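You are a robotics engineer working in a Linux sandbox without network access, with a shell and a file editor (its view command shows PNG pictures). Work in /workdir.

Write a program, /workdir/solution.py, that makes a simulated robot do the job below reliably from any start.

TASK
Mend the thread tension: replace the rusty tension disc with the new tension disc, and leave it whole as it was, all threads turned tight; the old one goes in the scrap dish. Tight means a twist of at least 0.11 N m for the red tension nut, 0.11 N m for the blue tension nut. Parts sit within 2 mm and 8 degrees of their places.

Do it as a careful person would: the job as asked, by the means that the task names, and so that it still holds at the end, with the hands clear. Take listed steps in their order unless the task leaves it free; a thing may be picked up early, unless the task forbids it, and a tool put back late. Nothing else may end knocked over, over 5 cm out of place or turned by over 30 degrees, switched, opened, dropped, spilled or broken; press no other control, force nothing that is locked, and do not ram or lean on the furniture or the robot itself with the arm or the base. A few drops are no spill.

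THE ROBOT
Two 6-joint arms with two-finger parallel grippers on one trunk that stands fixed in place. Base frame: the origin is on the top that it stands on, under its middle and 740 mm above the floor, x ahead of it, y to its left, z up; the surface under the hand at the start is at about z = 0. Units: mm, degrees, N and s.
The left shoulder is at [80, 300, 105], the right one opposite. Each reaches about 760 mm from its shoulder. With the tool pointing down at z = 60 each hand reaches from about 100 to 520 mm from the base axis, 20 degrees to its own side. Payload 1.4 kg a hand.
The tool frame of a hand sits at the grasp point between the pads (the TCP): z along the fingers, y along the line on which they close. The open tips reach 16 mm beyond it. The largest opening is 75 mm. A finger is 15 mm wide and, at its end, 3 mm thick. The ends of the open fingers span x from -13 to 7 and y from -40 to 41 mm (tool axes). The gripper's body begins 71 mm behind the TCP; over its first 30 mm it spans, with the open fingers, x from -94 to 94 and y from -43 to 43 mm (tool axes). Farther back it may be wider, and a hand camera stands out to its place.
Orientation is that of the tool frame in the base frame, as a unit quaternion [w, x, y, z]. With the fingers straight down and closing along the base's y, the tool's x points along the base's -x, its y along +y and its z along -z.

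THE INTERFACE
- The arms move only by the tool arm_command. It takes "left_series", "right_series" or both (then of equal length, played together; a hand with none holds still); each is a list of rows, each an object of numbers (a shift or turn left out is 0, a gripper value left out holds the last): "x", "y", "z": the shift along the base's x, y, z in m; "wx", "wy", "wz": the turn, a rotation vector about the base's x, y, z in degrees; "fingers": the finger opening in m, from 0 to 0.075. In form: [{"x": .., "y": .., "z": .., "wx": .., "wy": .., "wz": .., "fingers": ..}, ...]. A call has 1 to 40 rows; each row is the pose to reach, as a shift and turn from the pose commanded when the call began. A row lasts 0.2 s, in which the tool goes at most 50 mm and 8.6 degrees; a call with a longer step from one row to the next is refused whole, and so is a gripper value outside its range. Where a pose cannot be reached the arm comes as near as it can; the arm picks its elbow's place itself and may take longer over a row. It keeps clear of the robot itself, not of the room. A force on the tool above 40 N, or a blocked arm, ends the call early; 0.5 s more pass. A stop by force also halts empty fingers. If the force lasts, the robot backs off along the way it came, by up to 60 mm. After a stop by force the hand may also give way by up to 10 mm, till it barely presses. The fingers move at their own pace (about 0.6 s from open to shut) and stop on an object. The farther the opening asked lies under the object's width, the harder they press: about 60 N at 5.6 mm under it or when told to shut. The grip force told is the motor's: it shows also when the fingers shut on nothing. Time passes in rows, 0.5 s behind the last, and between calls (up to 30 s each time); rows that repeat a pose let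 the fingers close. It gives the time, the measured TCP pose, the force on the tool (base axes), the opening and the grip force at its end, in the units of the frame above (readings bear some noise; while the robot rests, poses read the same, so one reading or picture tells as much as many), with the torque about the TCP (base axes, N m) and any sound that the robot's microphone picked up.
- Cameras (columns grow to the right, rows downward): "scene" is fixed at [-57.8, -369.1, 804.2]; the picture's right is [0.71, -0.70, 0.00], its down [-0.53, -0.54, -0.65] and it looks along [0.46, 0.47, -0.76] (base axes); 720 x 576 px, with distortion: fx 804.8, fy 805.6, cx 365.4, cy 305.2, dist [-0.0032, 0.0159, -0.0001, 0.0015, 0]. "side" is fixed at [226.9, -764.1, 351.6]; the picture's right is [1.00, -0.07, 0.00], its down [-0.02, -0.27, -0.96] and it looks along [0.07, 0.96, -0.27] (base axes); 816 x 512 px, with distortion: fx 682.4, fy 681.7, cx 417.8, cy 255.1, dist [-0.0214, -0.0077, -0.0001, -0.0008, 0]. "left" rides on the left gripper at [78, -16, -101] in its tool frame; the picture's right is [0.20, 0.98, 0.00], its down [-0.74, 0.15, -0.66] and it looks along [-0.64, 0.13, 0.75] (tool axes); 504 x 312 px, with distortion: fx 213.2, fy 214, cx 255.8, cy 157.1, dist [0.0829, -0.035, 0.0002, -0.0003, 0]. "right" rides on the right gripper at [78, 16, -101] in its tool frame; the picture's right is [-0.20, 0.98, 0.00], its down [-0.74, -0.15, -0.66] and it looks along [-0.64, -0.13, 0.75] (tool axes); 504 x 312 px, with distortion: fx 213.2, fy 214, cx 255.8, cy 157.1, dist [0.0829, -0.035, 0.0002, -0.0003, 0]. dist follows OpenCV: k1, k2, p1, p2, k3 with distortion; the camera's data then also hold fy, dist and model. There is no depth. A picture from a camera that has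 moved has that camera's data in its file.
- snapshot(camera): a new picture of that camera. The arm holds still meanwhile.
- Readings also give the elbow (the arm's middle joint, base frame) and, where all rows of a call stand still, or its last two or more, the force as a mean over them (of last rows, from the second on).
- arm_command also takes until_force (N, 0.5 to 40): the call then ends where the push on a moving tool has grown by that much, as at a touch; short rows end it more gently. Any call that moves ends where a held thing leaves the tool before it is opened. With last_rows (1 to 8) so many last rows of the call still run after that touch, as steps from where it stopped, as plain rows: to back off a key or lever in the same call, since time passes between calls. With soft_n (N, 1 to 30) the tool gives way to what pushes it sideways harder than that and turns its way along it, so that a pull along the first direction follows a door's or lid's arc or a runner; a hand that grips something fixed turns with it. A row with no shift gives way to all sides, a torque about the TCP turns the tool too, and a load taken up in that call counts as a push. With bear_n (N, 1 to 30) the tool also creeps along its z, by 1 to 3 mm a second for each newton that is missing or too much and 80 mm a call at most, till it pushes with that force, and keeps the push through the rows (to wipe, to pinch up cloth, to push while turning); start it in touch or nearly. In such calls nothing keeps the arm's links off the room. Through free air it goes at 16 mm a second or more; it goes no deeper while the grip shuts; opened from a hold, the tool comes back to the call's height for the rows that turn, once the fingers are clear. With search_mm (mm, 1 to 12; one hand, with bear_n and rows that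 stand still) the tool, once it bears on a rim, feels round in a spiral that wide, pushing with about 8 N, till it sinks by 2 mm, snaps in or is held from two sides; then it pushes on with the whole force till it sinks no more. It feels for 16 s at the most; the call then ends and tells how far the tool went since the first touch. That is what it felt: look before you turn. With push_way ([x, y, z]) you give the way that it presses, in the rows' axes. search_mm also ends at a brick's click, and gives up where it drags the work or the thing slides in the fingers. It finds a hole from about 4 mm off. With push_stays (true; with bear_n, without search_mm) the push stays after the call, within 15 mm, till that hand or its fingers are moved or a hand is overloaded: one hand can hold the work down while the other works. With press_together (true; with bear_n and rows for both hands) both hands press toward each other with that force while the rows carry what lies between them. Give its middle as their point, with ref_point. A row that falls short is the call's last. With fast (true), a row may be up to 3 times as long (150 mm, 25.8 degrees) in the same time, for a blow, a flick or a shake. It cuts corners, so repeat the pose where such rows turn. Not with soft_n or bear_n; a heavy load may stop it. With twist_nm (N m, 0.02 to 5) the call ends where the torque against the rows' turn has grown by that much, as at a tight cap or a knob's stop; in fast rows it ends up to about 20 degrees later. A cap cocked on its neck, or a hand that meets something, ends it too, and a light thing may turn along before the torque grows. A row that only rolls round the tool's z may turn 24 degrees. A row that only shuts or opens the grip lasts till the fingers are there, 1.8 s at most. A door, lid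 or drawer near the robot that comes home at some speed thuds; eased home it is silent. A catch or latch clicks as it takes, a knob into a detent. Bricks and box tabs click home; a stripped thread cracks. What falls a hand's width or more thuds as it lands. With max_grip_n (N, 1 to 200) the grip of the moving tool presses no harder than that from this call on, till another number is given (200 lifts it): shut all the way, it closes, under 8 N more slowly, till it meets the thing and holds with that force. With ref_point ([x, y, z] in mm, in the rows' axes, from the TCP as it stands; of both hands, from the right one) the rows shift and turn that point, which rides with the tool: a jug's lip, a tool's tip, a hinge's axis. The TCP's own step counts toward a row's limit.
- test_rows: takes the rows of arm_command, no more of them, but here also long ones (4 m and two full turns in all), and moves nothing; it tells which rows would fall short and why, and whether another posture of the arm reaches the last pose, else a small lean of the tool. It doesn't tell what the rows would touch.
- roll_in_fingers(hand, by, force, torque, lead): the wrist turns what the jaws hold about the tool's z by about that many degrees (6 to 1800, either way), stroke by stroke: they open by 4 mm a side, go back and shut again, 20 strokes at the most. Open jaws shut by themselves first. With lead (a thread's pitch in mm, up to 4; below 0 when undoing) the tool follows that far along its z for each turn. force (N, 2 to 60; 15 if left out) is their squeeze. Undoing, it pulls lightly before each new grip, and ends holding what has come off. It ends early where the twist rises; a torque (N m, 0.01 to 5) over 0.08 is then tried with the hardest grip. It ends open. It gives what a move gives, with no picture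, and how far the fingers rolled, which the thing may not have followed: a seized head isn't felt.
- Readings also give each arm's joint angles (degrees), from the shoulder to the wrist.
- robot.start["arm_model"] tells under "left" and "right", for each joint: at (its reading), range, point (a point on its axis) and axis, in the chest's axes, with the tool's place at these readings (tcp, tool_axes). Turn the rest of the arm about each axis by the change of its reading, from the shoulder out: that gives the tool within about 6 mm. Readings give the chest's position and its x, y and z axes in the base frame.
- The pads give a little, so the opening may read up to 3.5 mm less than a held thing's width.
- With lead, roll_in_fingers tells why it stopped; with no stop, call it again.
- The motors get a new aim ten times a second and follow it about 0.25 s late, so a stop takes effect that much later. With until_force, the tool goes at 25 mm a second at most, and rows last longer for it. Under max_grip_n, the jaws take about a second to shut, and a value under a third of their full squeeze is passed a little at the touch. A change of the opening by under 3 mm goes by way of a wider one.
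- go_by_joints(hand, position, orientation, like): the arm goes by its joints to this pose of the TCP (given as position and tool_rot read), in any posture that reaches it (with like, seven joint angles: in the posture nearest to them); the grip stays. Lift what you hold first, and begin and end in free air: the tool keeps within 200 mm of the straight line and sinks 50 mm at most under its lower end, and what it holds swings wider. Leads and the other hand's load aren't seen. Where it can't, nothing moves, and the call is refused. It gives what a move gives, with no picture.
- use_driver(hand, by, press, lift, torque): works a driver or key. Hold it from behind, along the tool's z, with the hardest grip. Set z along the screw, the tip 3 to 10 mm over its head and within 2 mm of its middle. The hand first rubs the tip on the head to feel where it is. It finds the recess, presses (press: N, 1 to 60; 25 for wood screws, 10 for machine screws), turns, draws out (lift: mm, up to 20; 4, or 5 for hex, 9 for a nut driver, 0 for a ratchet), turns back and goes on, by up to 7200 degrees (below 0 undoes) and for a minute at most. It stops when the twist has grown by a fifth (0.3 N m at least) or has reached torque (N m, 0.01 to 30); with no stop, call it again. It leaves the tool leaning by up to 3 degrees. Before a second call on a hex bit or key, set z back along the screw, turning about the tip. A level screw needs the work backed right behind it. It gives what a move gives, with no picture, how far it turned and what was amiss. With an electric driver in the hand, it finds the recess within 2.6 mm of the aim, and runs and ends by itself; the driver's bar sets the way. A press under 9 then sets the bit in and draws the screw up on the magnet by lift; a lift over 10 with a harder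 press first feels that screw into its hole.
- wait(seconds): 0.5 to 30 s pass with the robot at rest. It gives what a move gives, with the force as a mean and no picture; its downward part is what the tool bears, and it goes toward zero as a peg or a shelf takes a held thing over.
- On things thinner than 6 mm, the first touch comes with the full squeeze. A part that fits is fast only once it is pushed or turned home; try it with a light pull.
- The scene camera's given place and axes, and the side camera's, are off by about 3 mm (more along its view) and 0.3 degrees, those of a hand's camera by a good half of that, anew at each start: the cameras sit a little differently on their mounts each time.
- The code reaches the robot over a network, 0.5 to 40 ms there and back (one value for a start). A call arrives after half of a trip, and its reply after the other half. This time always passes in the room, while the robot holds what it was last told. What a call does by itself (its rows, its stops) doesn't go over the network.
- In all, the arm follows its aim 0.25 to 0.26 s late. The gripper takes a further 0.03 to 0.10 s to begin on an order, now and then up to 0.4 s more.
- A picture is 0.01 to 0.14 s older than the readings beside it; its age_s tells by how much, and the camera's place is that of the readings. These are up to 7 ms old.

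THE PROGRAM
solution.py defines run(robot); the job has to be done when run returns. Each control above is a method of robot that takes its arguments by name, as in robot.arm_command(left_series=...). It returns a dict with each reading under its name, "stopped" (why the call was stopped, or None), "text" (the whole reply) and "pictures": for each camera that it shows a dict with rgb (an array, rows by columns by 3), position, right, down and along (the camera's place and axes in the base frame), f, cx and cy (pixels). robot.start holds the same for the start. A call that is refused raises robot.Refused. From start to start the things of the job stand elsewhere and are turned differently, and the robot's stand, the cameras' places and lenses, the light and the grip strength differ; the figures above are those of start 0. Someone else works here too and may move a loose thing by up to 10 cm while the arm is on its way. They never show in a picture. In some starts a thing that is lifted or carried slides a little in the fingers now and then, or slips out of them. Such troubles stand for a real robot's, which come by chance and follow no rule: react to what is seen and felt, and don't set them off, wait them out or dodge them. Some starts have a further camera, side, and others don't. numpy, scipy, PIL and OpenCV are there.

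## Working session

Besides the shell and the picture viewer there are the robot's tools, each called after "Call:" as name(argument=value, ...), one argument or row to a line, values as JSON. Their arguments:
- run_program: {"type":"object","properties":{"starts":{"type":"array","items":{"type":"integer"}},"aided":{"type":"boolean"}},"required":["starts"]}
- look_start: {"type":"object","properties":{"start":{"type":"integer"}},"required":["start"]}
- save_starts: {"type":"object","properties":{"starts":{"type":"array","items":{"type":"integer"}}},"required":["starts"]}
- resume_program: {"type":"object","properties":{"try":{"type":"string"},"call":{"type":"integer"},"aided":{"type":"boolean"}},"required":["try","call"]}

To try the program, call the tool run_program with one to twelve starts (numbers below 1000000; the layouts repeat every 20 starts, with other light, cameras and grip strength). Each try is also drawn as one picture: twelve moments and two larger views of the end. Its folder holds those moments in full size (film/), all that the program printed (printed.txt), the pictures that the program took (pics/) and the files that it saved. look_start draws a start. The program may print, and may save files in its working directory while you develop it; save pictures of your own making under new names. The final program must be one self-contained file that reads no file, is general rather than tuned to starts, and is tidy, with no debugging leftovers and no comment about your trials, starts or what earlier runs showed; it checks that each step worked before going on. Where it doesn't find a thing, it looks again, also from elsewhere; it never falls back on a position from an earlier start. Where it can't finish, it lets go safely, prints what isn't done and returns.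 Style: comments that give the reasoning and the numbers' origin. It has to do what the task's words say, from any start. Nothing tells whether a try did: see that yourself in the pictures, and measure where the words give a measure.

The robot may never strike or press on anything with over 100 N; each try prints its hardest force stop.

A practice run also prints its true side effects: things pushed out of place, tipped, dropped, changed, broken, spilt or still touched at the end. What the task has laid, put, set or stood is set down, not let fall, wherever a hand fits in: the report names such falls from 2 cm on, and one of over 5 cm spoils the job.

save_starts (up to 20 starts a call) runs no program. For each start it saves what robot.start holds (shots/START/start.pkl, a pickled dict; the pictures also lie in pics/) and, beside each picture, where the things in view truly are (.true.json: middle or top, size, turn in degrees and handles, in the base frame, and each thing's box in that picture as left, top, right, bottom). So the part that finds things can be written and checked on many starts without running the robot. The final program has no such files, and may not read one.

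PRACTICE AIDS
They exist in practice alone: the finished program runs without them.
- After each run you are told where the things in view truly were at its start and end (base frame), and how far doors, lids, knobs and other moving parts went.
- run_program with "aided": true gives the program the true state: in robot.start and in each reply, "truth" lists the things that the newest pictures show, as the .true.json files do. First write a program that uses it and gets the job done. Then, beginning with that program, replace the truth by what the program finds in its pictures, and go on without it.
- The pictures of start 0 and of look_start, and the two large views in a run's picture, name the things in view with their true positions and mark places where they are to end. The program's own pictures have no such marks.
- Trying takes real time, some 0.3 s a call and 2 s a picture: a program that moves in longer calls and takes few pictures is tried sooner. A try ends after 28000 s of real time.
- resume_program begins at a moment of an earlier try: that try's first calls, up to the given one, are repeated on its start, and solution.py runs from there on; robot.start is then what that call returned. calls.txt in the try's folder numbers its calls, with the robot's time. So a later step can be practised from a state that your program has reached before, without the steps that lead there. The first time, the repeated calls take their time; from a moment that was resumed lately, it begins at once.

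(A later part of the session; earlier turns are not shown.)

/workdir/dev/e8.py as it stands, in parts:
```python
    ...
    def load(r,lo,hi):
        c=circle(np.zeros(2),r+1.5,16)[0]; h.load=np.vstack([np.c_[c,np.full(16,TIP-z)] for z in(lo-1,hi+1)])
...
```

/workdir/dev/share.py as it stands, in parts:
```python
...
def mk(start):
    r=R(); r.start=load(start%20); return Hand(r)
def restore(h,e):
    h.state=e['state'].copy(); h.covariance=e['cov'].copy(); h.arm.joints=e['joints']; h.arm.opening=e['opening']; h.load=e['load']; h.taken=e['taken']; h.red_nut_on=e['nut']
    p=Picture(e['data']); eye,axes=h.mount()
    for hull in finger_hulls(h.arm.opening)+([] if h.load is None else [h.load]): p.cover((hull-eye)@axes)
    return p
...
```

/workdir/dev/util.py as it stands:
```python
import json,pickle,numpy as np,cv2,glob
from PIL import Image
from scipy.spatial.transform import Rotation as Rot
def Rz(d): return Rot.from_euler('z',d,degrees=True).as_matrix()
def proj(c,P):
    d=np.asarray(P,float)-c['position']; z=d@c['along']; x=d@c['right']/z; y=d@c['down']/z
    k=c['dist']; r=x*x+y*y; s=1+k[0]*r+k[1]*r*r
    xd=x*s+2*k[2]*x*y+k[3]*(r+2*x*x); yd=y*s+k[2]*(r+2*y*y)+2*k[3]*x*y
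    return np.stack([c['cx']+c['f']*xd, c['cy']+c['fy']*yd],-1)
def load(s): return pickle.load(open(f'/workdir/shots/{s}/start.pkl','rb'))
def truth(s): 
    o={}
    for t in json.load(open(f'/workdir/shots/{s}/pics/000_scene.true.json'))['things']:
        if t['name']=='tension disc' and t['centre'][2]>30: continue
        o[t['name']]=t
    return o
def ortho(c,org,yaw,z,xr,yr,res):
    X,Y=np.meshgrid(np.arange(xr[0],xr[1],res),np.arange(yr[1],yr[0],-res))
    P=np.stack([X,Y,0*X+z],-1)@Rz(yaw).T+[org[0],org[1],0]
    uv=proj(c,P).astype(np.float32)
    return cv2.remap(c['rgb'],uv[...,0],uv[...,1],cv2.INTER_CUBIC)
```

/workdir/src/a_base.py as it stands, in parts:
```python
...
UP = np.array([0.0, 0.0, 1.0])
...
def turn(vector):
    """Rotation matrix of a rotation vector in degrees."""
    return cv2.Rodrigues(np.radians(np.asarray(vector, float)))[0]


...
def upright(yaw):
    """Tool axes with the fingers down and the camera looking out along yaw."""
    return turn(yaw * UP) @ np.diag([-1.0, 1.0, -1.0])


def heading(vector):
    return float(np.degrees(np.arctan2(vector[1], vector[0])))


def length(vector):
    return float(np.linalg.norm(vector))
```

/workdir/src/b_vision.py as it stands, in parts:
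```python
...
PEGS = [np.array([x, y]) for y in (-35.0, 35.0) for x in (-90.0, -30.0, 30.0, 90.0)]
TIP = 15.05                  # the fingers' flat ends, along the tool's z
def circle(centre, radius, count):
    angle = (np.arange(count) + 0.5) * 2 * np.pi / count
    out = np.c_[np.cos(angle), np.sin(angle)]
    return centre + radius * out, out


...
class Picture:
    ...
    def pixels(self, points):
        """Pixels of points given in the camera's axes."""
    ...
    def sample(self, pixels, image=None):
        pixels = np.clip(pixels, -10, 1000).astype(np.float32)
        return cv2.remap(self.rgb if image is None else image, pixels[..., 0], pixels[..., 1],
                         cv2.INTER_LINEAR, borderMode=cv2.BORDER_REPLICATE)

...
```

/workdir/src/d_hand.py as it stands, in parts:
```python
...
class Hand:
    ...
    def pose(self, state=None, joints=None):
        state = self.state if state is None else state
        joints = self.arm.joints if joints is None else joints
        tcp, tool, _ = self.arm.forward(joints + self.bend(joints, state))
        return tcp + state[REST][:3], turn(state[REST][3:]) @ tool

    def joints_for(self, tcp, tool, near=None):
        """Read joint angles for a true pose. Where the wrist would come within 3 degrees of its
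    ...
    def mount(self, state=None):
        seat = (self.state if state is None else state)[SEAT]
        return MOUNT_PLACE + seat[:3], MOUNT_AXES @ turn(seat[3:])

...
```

View /tmp/v.png

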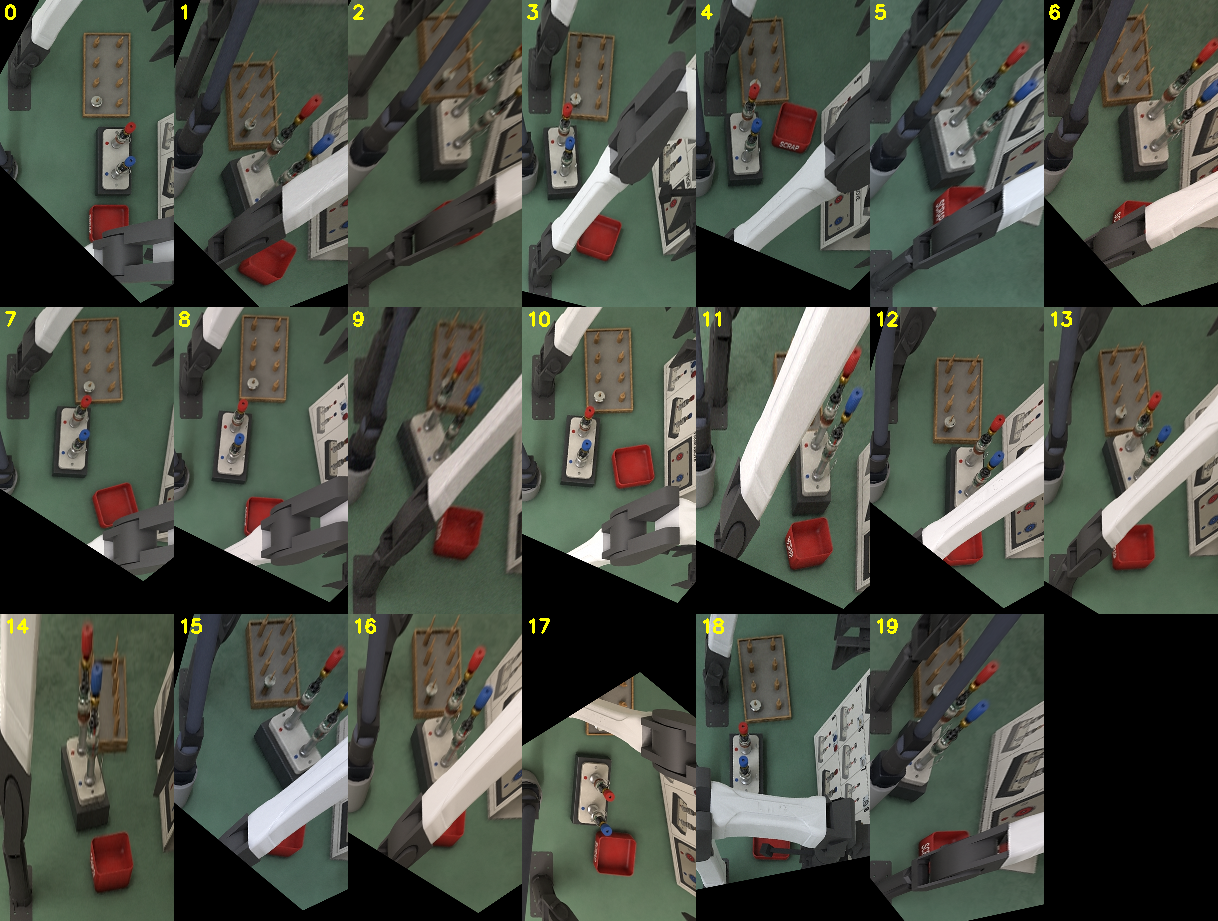

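```bash
cd /workdir && cut -c1-210 runs/013_start13/printed.txt; python3 - <<'E'
import pickle
L=pickle.load(open('/workdir/runs/012_start13/log.pkl','rb'))
print([ (t['name'],t['size']) for t in L[5]['truth']])
E
```

```text
   >> 262 wait {'seconds': 0.5} | clock: 357.8 ; left_wrist_force: [0.1, -0.4, -1.5] ; left_mean force: [-0.17, 0.42, -1.29] ; left_ft_torque: [-0.02, -0.02, 0.03] ; left_opening: 30.8 ; left_finger_force: 16.5
=== offset 0 0
  #266  tip off (tool xy) [-0.31 -1.03] z 107.89 tilt [-0.09  0.11] open 30.2 54.4 F [ 0.6 -0.9  0.6] lag [ 0.36 -0.95 -0.16]
  #268  tip off (tool xy) [ 0.56 -0.06] z 108.25 tilt [-0.11  0.03] open 30.2 54.3 F [ 0.8 -1.2 -0.1] lag [-0.21  0.37  0.56]
  #270  tip off (tool xy) [-0.03  0.31] z 108.09 tilt [-0.09 -0.09] open 30.2 54.9 F [ 2.4 -1.3  0.6] lag [-0.02  0.17  0.18]
  #271 descent tip off (tool xy) [-0.03  0.19] z 101.20 tilt [-0.09 -0.09] open 30.2 54.5 F [ 0.8 -1.4  1.1] lag [-0.16  0.18  0.8 ]
       T [250.0, 82.0, 103.0] [101.0, 105.0] tilt 0
=== offset 1 0
  #275  tip off (tool xy) [-0.83  0.07] z 108.31 tilt [-0.15 -0.23] open 30.2 54.4 F [-1.  -0.6  0.8] lag [0.54 0.01 0.48]
  #277  tip off (tool xy) [0.44 0.72] z 107.43 tilt [0.2 0.1] open 30.2 55.2 F [ 0.5 -1.7  0.5] lag [-0.31  0.62 -0.38]
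  #279  tip off (tool xy) [0.27 0.64] z 107.76 tilt [ 0.18 -0.03] open 30.2 55.3 F [ 0.4 -0.2  0. ] lag [-0.44  0.35 -0.14]
  #280 descent tip off (tool xy) [ 0.36 -0.08] z 100.32 tilt [-0.06 -0.23] open 30.2 55.1 F [ 0.6 -1.5  1.6] lag [ 0.36 -0.17 -0.08]
       T [249.0, 82.0, 102.0] [100.0, 104.0] tilt 0
=== offset -1 0
  #284  tip off (tool xy) [ 0.74 -0.22] z 107.30 tilt [0.13 0.1 ] open 30.2 54.7 F [ 1.  -1.2  0.4] lag [-0.68  0.1  -0.48]
  #286  tip off (tool xy) [0.43 0.35] z 107.69 tilt [0.07 0.05] open 30.2 55.2 F [ 1.4 -1.8  0.1] lag [ 0.06  1.   -0.06]
  #287 descent tip off (tool xy) [-2.43 -0.91] z 104.03 tilt [-0.29 -0.14] open 30.2 55.0 F [ 1.9 -3.1  4.1] lag [ 1.08 -1.02  3.63]
       T [251.0, 81.0, 106.0] [104.0, 108.0] tilt 1
  #289 shake tip off (tool xy) [-3.2  -2.22] z 104.10 tilt [-0.66 -0.33] open 30.2 54.2 F [ 1.4 -1.6  1.4] lag [ 1.64 -2.31  3.2 ]
       T [253.0, 79.0, 106.0] [104.0, 108.0] tilt 1
   >> 291 ['the left tool went since the first touch: [-0.5, 0.3, -0.1]']
chest axes: [[1.0, 0.0, 0.0], [0.0, 1.0, 0.0], [0.0, 0.0, 1.0]] 408.0
  #291 search tip off (tool xy) [-1.68 -3.39] z 103.90 tilt [ 0.56 -0.35] open 30.2 55.2 F [-1.8  2.9  4.6] lag [0. 0. 0.]
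       T [252.0, 80.0, 106.0] [104.0, 108.0] tilt 1
=== offset 1.7 0
  #295  tip off (tool xy) [-1.69 -6.29] z 104.44 tilt [-0.84 -0.08] open 30.2 54.6 F [ 1.1 -1.2  0.7] lag [ 1.51 -4.98 -3.31]
  #297  tip off (tool xy) [2.1  0.05] z 105.37 tilt [0.63 0.6 ] open 30.2 54.6 F [ 2.  -1.9  0.4] lag [-1.27  0.49 -2.43]
  #299  tip off (tool xy) [2.42 0.74] z 106.63 tilt [0.46 0.24] open 30.2 55.2 F [0.  0.4 0.5] lag [-2.24  0.65 -1.19]
  #300 descent tip off (tool xy) [2.92 0.4 ] z 104.10 tilt [0.03 0.41] open 30.2 54.9 F [ 1.  -1.5  4.6] lag [-1.23  0.51  3.7 ]
       T [247.0, 82.0, 106.0] [104.0, 108.0] tilt 0
  #302 shake tip off (tool xy) [0.8  0.13] z 101.33 tilt [ 0.08 -0.17] open 30.2 54.7 F [ 0.2  0.2 -0.1] lag [ 0.68 -0.03  0.43]
       T [249.0, 81.0, 103.0] [101.0, 105.0] tilt 0
=== offset -1.7 0
  #306  tip off (tool xy) [1.59 0.85] z 106.49 tilt [0.36 0.35] open 30.2 54.6 F [-0.8 -0.2 -0.3] lag [-1.15  0.9  -1.21]
  #308  tip off (tool xy) [0.63 0.44] z 106.96 tilt [0.2  0.01] open 30.2 54.9 F [ 0.8 -0.3  0.3] lag [-0.67  0.45 -1.02]
  #310  tip off (tool xy) [0.24 0.43] z 107.49 tilt [0.13 0.21] open 30.2 54.6 F [ 0.7 -0.4 -0.3] lag [-0.37  0.36 -0.51]
  #311 descent tip off (tool xy) [-2.55 -0.3 ] z 104.11 tilt [-0.14 -0.22] open 30.2 54.7 F [ 2.1 -2.4  5.2] lag [ 0.54 -0.39  3.71]
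       T [252.0, 81.0, 106.0] [104.0, 108.0] tilt 0
  #313 shake tip off (tool xy) [-3.82 -0.96] z 104.24 tilt [-0.49 -0.29] open 30.2 54.4 F [-0.1 -0.5  2.4] lag [ 1.71 -1.11  3.34]
       T [253.0, 80.0, 106.0] [104.0, 108.0] tilt 1
   >> 315 ['the left tool went since the first touch: [0.0, 1.7, 0.0]']
chest axes: [[1.0, 0.0, 0.0001], [0.0, 1.0, 0.0], [-0.0001, 0.0, 1.0]] 452.4
  #315 search tip off (tool xy) [-2.27 -1.06] z 103.90 tilt [-0.01 -0.58] open 30.2 55.2 F [-1.7  3.5  5.3] lag [0. 0. 0.]
       T [253.0, 82.0, 106.0] [104.0, 108.0] tilt 1
=== offset 0 1.7
  #319  tip off (tool xy) [-0.34 -6.69] z 104.38 tilt [-0.46  0.45] open 30.2 54.9 F [0.2 0.8 1.7] lag [ 0.62 -4.97 -3.33]
  #321  tip off (tool xy) [ 0.75 -0.91] z 104.14 tilt [0.6  0.53] open 30.2 54.7 F [-0.8 -0.7  0.6] lag [-0.39 -0.7  -3.54]
  #323  tip off (tool xy) [0.4  0.08] z 104.07 tilt [0.55 0.63] open 30.2 55.0 F [ 2.2 -1.8  0.5] lag [-0.26 -0.05 -3.89]
  #324 descent tip off (tool xy) [0.42 0.96] z 97.02 tilt [0.2  0.56] open 30.2 54.6 F [ 0.5 -2.2  1.3] lag [-0.57 -0.73 -3.38]
       T [249.0, 82.0, 99.0] [97.0, 101.0] tilt 1
=== offset 2.7 0
  #328  tip off (tool xy) [0.98 1.77] z 104.91 tilt [0.82 0.33] open 30.2 55.0 F [ 2.2 -0.2  0. ] lag [-1.    1.15 -2.67]
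  #330  tip off (tool xy) [1.07 1.04] z 105.96 tilt [0.49 0.18] open 30.2 54.8 F [-0.6  0.   0.2] lag [-1.2   0.93 -2.14]
  #332  tip off (tool xy) [ 0.3 -0. ] z 106.47 tilt [0.34 0.14] open 30.2 55.2 F [0.6 0.3 0.3] lag [ 0.08  0.15 -1.43]
  #333 descent tip off (tool xy) [2.66 0.57] z 104.16 tilt [ 0.1  -0.06] open 30.2 55.2 F [ 2.7 -0.7  8.2] lag [-0.08  0.53  3.76]
       T [246.0, 82.0, 106.0] [104.0, 108.0] tilt 0
  #335 shake tip off (tool xy) [ 2.56 -0.41] z 104.10 tilt [-0.26 -0.15] open 30.2 54.8 F [ 1.5 -1.1  4. ] lag [-0.14 -0.35  3.2 ]
       T [247.0, 81.0, 106.0] [104.0, 108.0] tilt 0
   >> 337 arm_command {'bear_n': 3, 'search_mm': 4} | clock: 486.8 ; left_wrist_force: [0.4, 0.0, 1.1] ; left_mean force: [0.87, -0.8, 3.98] ; left_ft_torque: [0.01, -0.04, 0.01] ; left_opening: 30.2 ; left_fin
stopped in row 2 (left hand): it sank and bears again, or is held from two sides; the commanded pose is now the measured one 486.8
  #337 search tip off (tool xy) [ 0.89 -0.2 ] z 60.10 tilt [-1.28 -0.39] open 30.2 54.4 F [0.4 0.  1.1] lag [0. 0. 0.]
=== offset -2.7 0
  #341  tip off (tool xy) [-0.96 -0.05] z 107.76 tilt [ 0.33 -0.31] open 30.2 54.8 F [ 2.7 -0.4  0.5] lag [ 0.67 -0.18 -0.32]
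  #343  tip off (tool xy) [ 0.55 -0.29] z 108.22 tilt [ 0.08 -0.04] open 30.2 54.9 F [1.2 0.4 0.9] lag [-0.52 -0.02  0.44]
  #345  tip off (tool xy) [ 0.22 -0.1 ] z 108.28 tilt [-0.01 -0.06] open 30.2 54.6 F [ 0.2 -0.2  0.5] lag [-0.15  0.03  0.32]
  #346 descent tip off (tool xy) [-3.24  0.21] z 103.86 tilt [-0.25 -0.26] open 30.2 54.7 F [ 2.1 -2.8  6.4] lag [0.3  0.19 3.46]
       T [252.0, 81.0, 106.0] [104.0, 108.0] tilt 1
  #348 shake tip off (tool xy) [-3.09 -0.65] z 104.36 tilt [-0.5  -0.24] open 30.2 54.5 F [ 1.3 -0.8  2.4] lag [ 0.04 -0.58  3.46]
       T [252.0, 81.0, 106.0] [104.0, 108.0] tilt 1
   >> 350 ['the left tool went since the first touch: [-0.8, 1.1, 0.0]']
chest axes: [[1.0, 0.0, 0.0], [0.0, 1.0, 0.0], [0.0, 0.0, 1.0]] 520.4
  #350 search tip off (tool xy) [-1.34 -0.84] z 103.90 tilt [ 0.4  -0.91] open 30.2 55.2 F [-1.   4.5  4.5] lag [0. 0. 0.]
       T [252.0, 82.0, 106.0] [104.0, 108.0] tilt 1
[('tension block', [200.0, 100.0, 104.0]), ('felt pad', [29.0, 28.0, 4.0]), ('tension disc', [33.0, 31.0, 4.0]), ('tension disc', [33.0, 31.0, 4.0]), ('felt pad', [29.0, 28.0, 4.0]), ('spring cup', [30.0, 29.0, 7.0]), ('cone spring', [21.0, 20.0, 18.0]), ('stop washer', [22.0, 21.0, 4.0]), ('felt pad', [29.0, 28.0, 4.0]), ('tension disc', [33.0, 31.0, 4.0]), ('tension disc', [33.0, 31.0, 4.0]), ('felt pad', [29.0, 28.0, 4.0]), ('spring cup', [30.0, 29.0, 7.0]), ('cone spring', [21.0, 20.0, 18.0]), ('stop washer', [22.0, 21.0, 4.0]), ('red tension nut', [25.0, 25.0, 15.0])]
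```

View /workdir/start0/pics/000_side.png

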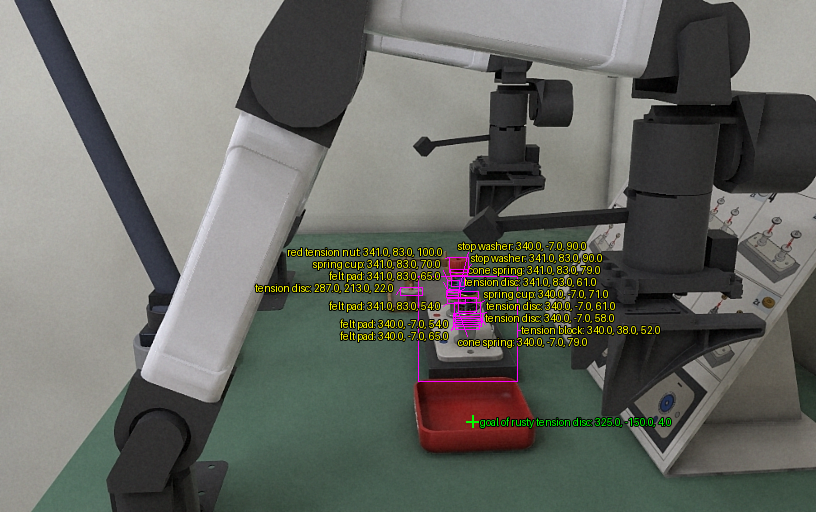

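```bash
cd /workdir && cat > dev/inhand.py <<'E'
import sys; sys.path.insert(0,'/workdir/dev')
from share import *
np.set_printoptions(linewidth=200,suppress=True,precision=2)
# far rim (r,z), near rim (r,z), hole (r,z)
SH={'nut':((12,13.7),(12,3.9),(3.4,15)),'washer':((10.5,4),(10.5,0),(3.65,4)),'cup':((14.7,7),(14.7,0),(3.65,3)),'felt':((14,4),(14,0),(3.65,4)),
 'disc':((16,3.5),(16,2.5),(3.65,1)),'rusty':((16,1),(16,0),(3.65,3.5)),'spring':((7.5,18),(10,0),(5,18))}
def arcs(shape):
    P=[];O=[];K=[]
    for k,((r,z),ang) in enumerate(zip(shape,(np.linspace(115,245,19),np.linspace(-60,60,13),np.arange(0,360,22.5)))):
        a=np.radians(ang); o=np.c_[np.cos(a),np.sin(a),0*a]; P.append(o*r+[0,0,-z]); O.append(o); K+=[k]*len(a)
    return np.vstack(P),np.vstack(O),np.array(K)
def scores(p,cam,P,O,poses):
    eye,axes=cam
    c,s=np.cos(np.radians(poses[:,2:3])),np.sin(np.radians(poses[:,2:3]))
    def px(Q): return p.pixels((np.stack([c*Q[:,0]+s*Q[:,2]+poses[:,:1],0*c+Q[:,1],-s*Q[:,0]+c*Q[:,2]+poses[:,1:2]],-1)-eye)@axes)
    a=px(P); T=np.c_[-O[:,1],O[:,0],O[:,2]]; t=px(P+.1*T)-a; n=t[...,::-1]*[1,-1]/np.linalg.norm(t,axis=-1,keepdims=True)
    g=np.linalg.norm(p.sample(a+.8*n)-p.sample(a-.8*n),axis=-1)
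    return g,a
if __name__=='__main__':
    L={e['n']:e for e in pickle.load(open('/workdir/runs/012_start13/log.pkl','rb'))}; h=mk(13)
    ims=[]
    for name,ns,x0,under in(('nut',(102,112),0,1.2),('washer',(131,139),-.05,2.3),('spring',(164,174),-.15,-5.3),('cup',(195,205),.23,-.7),('felt',(222,236),.17,-.7),('disc',(261,273),-.2,-.4),('rusty',(294,310),-.15,.1)):
      for n in ns:
        e=dict(L[n]); e['load']=None; p=restore(h,e); cam=h.mount(); P,O,K=arcs(SH[name]); z0=TIP-under
        out=[]
        for k in range(3):   # each arc by itself: x and radius
            best=[]
            for dr in np.arange(-1.5,1.51,.1):
                xs=np.arange(-3,3,.05); g,_=scores(p,cam,(P+dr*O)[K==k],O[K==k],np.c_[xs,0*xs+z0,0*xs]); s=np.sqrt(g).mean(1); best.append((s.max(),xs[s.argmax()]-x0,dr))
            g,_=scores(p,cam,P[K==k],O[K==k],np.c_[xs,0*xs+z0,0*xs]); s=np.sqrt(g).mean(1)
            out.append('dx %5.2f (%.1f) | free %5.2f dr %4.1f (%.1f)'%(xs[s.argmax()]-x0,s.max(),max(best)[1],max(best)[2],max(best)[0]))
        print(name,n,'  ##  '.join(out))
        g,a=scores(p,cam,P,O,np.array([[x0,z0,0]]))
        sc=5; im=cv2.resize(p.data['rgb'][90:160,222:292,::-1].copy(),None,fx=sc,fy=sc,interpolation=cv2.INTER_CUBIC)
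        for q in a[0]: cv2.circle(im,tuple(int(v) for v in (q-[222,90]+.5)*sc),1,(255,255,0),-1)
        ims.append(im)
    ims+=[ims[0]*0]*2
    cv2.imwrite('/tmp/v.png',np.vstack([np.hstack(ims[i:i+4]) for i in range(0,16,4)]))
E
python3 dev/inhand.py
```

```text
nut 102 dx  2.85 (8.2) | free  2.95 dr  0.1 (8.2)  ##  dx  2.55 (5.9) | free  1.60 dr  0.9 (6.0)  ##  dx  2.60 (5.6) | free  2.95 dr  0.5 (6.1)
nut 112 dx  2.75 (8.4) | free  2.30 dr -0.4 (8.4)  ##  dx  2.45 (5.8) | free  0.85 dr  1.4 (5.9)  ##  dx  2.55 (5.7) | free  2.95 dr  0.4 (6.3)
washer 131 dx  1.00 (8.5) | free  0.10 dr -0.7 (8.8)  ##  dx  0.65 (7.6) | free  0.30 dr  0.4 (7.7)  ##  dx -0.00 (7.3) | free  1.30 dr -0.4 (8.2)
washer 139 dx  0.70 (8.6) | free  0.55 dr -0.1 (8.6)  ##  dx -1.95 (6.9) | free -0.35 dr -1.4 (7.0)  ##  dx -0.15 (7.4) | free -2.15 dr -1.4 (7.9)
spring 164 dx  1.95 (8.2) | free  0.45 dr -1.3 (8.8)  ##  dx  0.20 (7.6) | free  0.55 dr -0.3 (7.9)  ##  dx -0.80 (5.8) | free  0.25 dr  1.1 (6.4)
spring 174 dx  1.90 (7.6) | free  0.90 dr -0.8 (7.8)  ##  dx -0.15 (6.9) | free -0.45 dr  0.4 (6.9)  ##  dx -0.80 (5.4) | free  0.55 dr  1.5 (6.1)
cup 195 dx  0.37 (8.3) | free -0.48 dr -0.7 (8.4)  ##  dx -3.23 (7.8) | free -2.18 dr -0.9 (8.2)  ##  dx -0.48 (8.5) | free  0.22 dr  0.6 (10.5)
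cup 205 dx  1.72 (7.3) | free  2.37 dr  0.5 (7.4)  ##  dx -3.08 (7.8) | free -3.08 dr  0.0 (7.8)  ##  dx -0.38 (7.7) | free  0.22 dr  0.6 (8.8)
felt 222 dx  0.58 (5.2) | free  0.78 dr  0.2 (5.2)  ##  dx  0.43 (9.6) | free  0.43 dr  0.0 (9.6)  ##  dx  1.03 (6.3) | free  1.53 dr -0.6 (6.7)
felt 236 dx  0.48 (4.6) | free  0.63 dr  0.2 (4.6)  ##  dx  0.43 (9.8) | free  0.33 dr  0.1 (9.8)  ##  dx  0.98 (6.0) | free  2.03 dr -0.8 (6.4)
disc 261 dx -0.25 (8.2) | free -0.15 dr  0.1 (8.2)  ##  dx -0.20 (8.9) | free -0.20 dr  0.0 (8.9)  ##  dx -1.55 (7.0) | free -1.55 dr  0.3 (7.3)
disc 273 dx -0.65 (7.8) | free -0.90 dr -0.3 (7.9)  ##  dx -0.20 (8.0) | free -0.65 dr  0.4 (8.1)  ##  dx -1.65 (5.2) | free -1.70 dr  0.3 (5.4)
rusty 294 dx -0.20 (9.0) | free -0.20 dr  0.0 (9.0)  ##  dx  0.55 (8.8) | free -0.45 dr  0.8 (8.9)  ##  dx  2.15 (4.9) | free  1.60 dr -0.9 (6.0)
rusty 310 dx -0.20 (8.9) | free -0.00 dr  0.2 (8.9)  ##  dx  0.70 (5.2) | free -0.05 dr  0.7 (5.4)  ##  dx  0.90 (4.5) | free  1.70 dr -0.8 (5.0)
```

View /tmp/v.png

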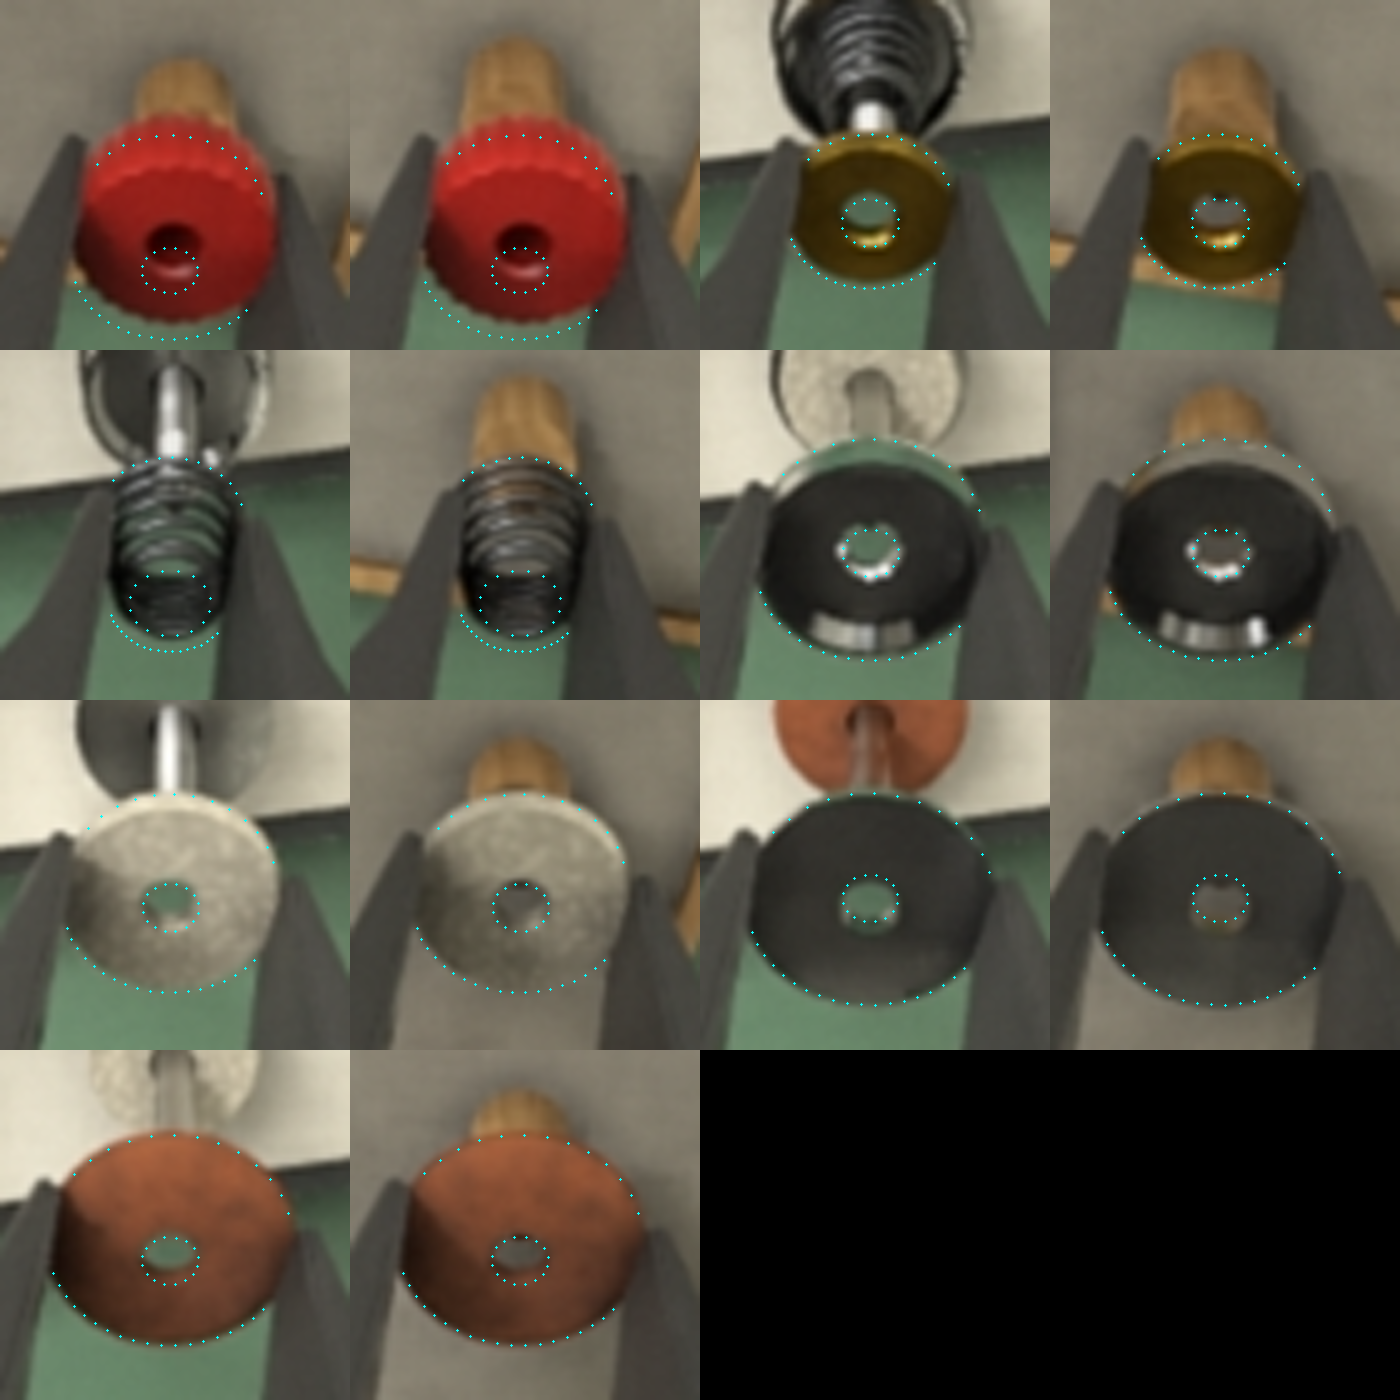

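```bash
cd /workdir && cat > /tmp/reach.py <<'E'
import sys,json,glob; sys.path.insert(0,'/workdir/dev')
from share import *
import util
for s in range(20):
    h=mk(s); t=util.truth(s).get('tension disc')
    if t is None:
        for f in glob.glob(f'/workdir/shots/{s}/pics/*.true.json'):
            for u in json.load(open(f))['things']:
                if u['name']=='tension disc' and u['centre'][2]<30: t=u
    if t is None: print(s,'none'); continue
    R=turn(t['yaw']*UP)[:2,:2]; c=np.array(t['centre'][:2])-R@PEGS[3]
    out=[]
    for peg in PEGS:
        P=c+R@peg; mid=heading(P-h.arm.points[0][:2]); ls=''
        for z in(33,137):
            try:
                j=h.joints_for(np.r_[P,z],upright(t['yaw']+90),near=np.r_[mid,h.arm.home[1:5],t['yaw']+90-mid]); Q=h.pose(joints=j)[1]; ls+='/%d'%round(np.degrees(np.arccos(-Q[2,2])))
            except Trouble: ls+='/X'
        out.append('%3d@%3d%s'%(length(P-h.arm.points[0][:2]),mid,ls))
    print('%2d'%s,c.round(),t['yaw'],' '.join(out), h.robot.start['left_position'],h.robot.start['right_position'],'side' in h.robot.start['pictures'])
E
python3 /tmp/reach.py
```

```text
 0 [322. 303.] -90.0 245@ 22/0/0 229@  8/0/0 228@ -6/0/0 243@-20/0/0 311@ 17/0/0 299@  6/0/0 298@ -5/0/0 309@-16/0/0 [396.1, 295.8, 120.8] [396.6, -295.7, 124.0] True
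 1 [255. 234.] -87.0 157@  7/0/0 163@-13/0/0 189@-31/0/0 228@-43/0/0 227@  6/0/0 231@ -8/0/0 250@-22/0/0 281@-33/0/0 [397.0, 295.5, 120.6] [396.9, -295.9, 124.2] True
 2 [326. 374.] -87.0 278@ 35/0/0 251@ 23/0/0 236@ 10/0/0 236@ -4/0/0 339@ 29/0/0 317@ 19/0/0 306@  8/0/0 306@ -2/0/0 [397.5, 295.4, 126.5] [392.9, -295.8, 126.1] True
 3 [207. 306.] -95.0 154@ 39/0/0 120@ 18/0/0 111@-10/0/0 131@-37/0/0 210@ 25/0/0 187@  9/0/0 181@ -8/0/0 194@-26/0/0 [396.3, 295.2, 121.6] [397.2, -295.4, 124.6] True
 4 [202. 359.] -85.0 176@ 55/0/0 135@ 39/0/0 112@ 13/0/0 119@-16/0/0 227@ 41/0/0 197@ 27/0/0 182@ 10/0/0 186@ -8/0/0 [398.1, 295.4, 127.8] [397.1, -295.9, 124.5] True
 5 [254. 338.] -86.0 197@ 39/0/0 169@ 22/0/0 160@  2/0/0 173@-18/0/0 257@ 30/0/0 237@ 17/0/0 230@  2/0/0 239@-11/0/0 [396.3, 295.6, 121.4] [398.6, -295.8, 124.3] True
 6 [255. 359.] -85.0 210@ 43/0/0 179@ 28/0/0 164@  8/0/0 171@-11/0/0 268@ 34/0/0 244@ 21/0/0 234@  7/0/0 239@ -6/0/0 [396.8, 295.5, 121.3] [394.9, -296.3, 124.7] True
 7 [297. 373.] -87.0 254@ 39/0/0 224@ 26/0/0 208@ 11/0/0 208@ -5/0/0 314@ 31/0/0 290@ 21/0/0 277@  9/0/0 277@ -3/0/0 [396.8, 295.6, 120.5] [395.6, -295.7, 124.2] True
 8 [279. 377.] -92.0 251@ 41/0/0 214@ 30/0/0 189@ 14/0/0 181@ -3/0/0 305@ 32/0/0 276@ 22/0/0 257@ 10/0/0 251@ -3/0/0 [397.6, 295.2, 120.7] [397.2, -295.7, 124.8] True
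 9 [327. 353.] -96.0 282@ 31/0/0 251@ 20/0/0 230@  6/0/0 225@ -8/0/0 341@ 24/0/0 315@ 14/0/0 299@  3/0/0 295@ -7/0/0 [395.7, 296.0, 121.6] [397.3, -295.9, 124.6] True
10 [257. 345.] -88.0 207@ 40/0/0 176@ 24/0/0 163@  4/0/0 171@-15/0/0 266@ 30/0/0 243@ 18/0/0 233@  4/0/0 238@-10/0/0 [397.5, 295.4, 118.5] [394.5, -295.1, 128.7] True
11 [313. 291.] -88.0 229@ 20/0/0 217@  5/0/0 222@-10/0/0 242@-24/0/0 296@ 16/0/0 287@  4/0/0 291@ -7/0/0 306@-18/0/0 [396.2, 295.5, 120.9] [398.1, -295.4, 123.9] True
12 [278. 262.] -92.0 193@ 15/0/0 184@ -2/0/0 194@-20/0/0 220@-35/0/0 261@ 11/0/0 254@ -2/0/0 261@-15/0/0 281@-27/0/0 [396.4, 296.0, 125.2] [396.7, -295.9, 123.8] True
13 [258. 294.] -85.0 174@ 27/0/0 161@  7/0/0 170@-13/0/0 197@-30/0/0 240@ 21/0/0 231@  6/0/0 237@ -8/0/0 257@-21/0/0 [393.1, 296.7, 115.5] [397.7, -295.9, 130.5] True
14 [314. 266.] -88.0 222@ 14/0/0 217@ -1/0/0 229@-16/0/0 254@-29/0/0 291@ 11/0/0 287@  0/0/0 296@-12/0/0 316@-22/0/0 [397.5, 295.7, 117.3] [397.8, -295.5, 124.5] True
15 [310. 402.] -86.0 281@ 42/0/0 249@ 31/0/0 227@ 17/0/0 221@  2/0/0 339@ 34/0/0 312@ 25/0/0 296@ 14/0/0 291@  2/0/0 [396.9, 295.6, 121.0] [396.7, -295.8, 124.1] True
16 [266. 371.] -88.0 231@ 43/0/0 196@ 30/0/0 176@ 13/0/0 175@ -6/0/0 287@ 34/0/0 260@ 23/0/0 245@  9/0/0 244@ -4/0/0 [398.5, 295.4, 110.1] [397.6, -295.6, 124.1] True
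17 [264. 283.] -90.0 184@ 23/0/0 169@  4/0/0 175@-15/0/0 199@-32/0/0 249@ 17/0/0 239@  3/0/0 243@-11/0/0 261@-24/0/0 [393.5, 295.7, 124.0] [395.5, -295.9, 125.4] True
18 [205. 341.] -85.0 163@ 51/0/0 126@ 32/0/0 113@  3/0/0 128@-23/0/0 217@ 37/0/0 191@ 22/0/0 183@  4/0/0 193@-13/0/0 [395.5, 295.9, 123.7] [304.1, -296.2, 127.6] True
19 [234. 380.] -88.0 216@ 51/0/0 175@ 38/0/0 148@ 19/0/0 142@ -4/0/0 267@ 39/0/0 236@ 28/0/0 216@ 13/0/0 212@ -2/0/0 [396.7, 295.9, 127.4] [398.0, -295.6, 126.5] True
```

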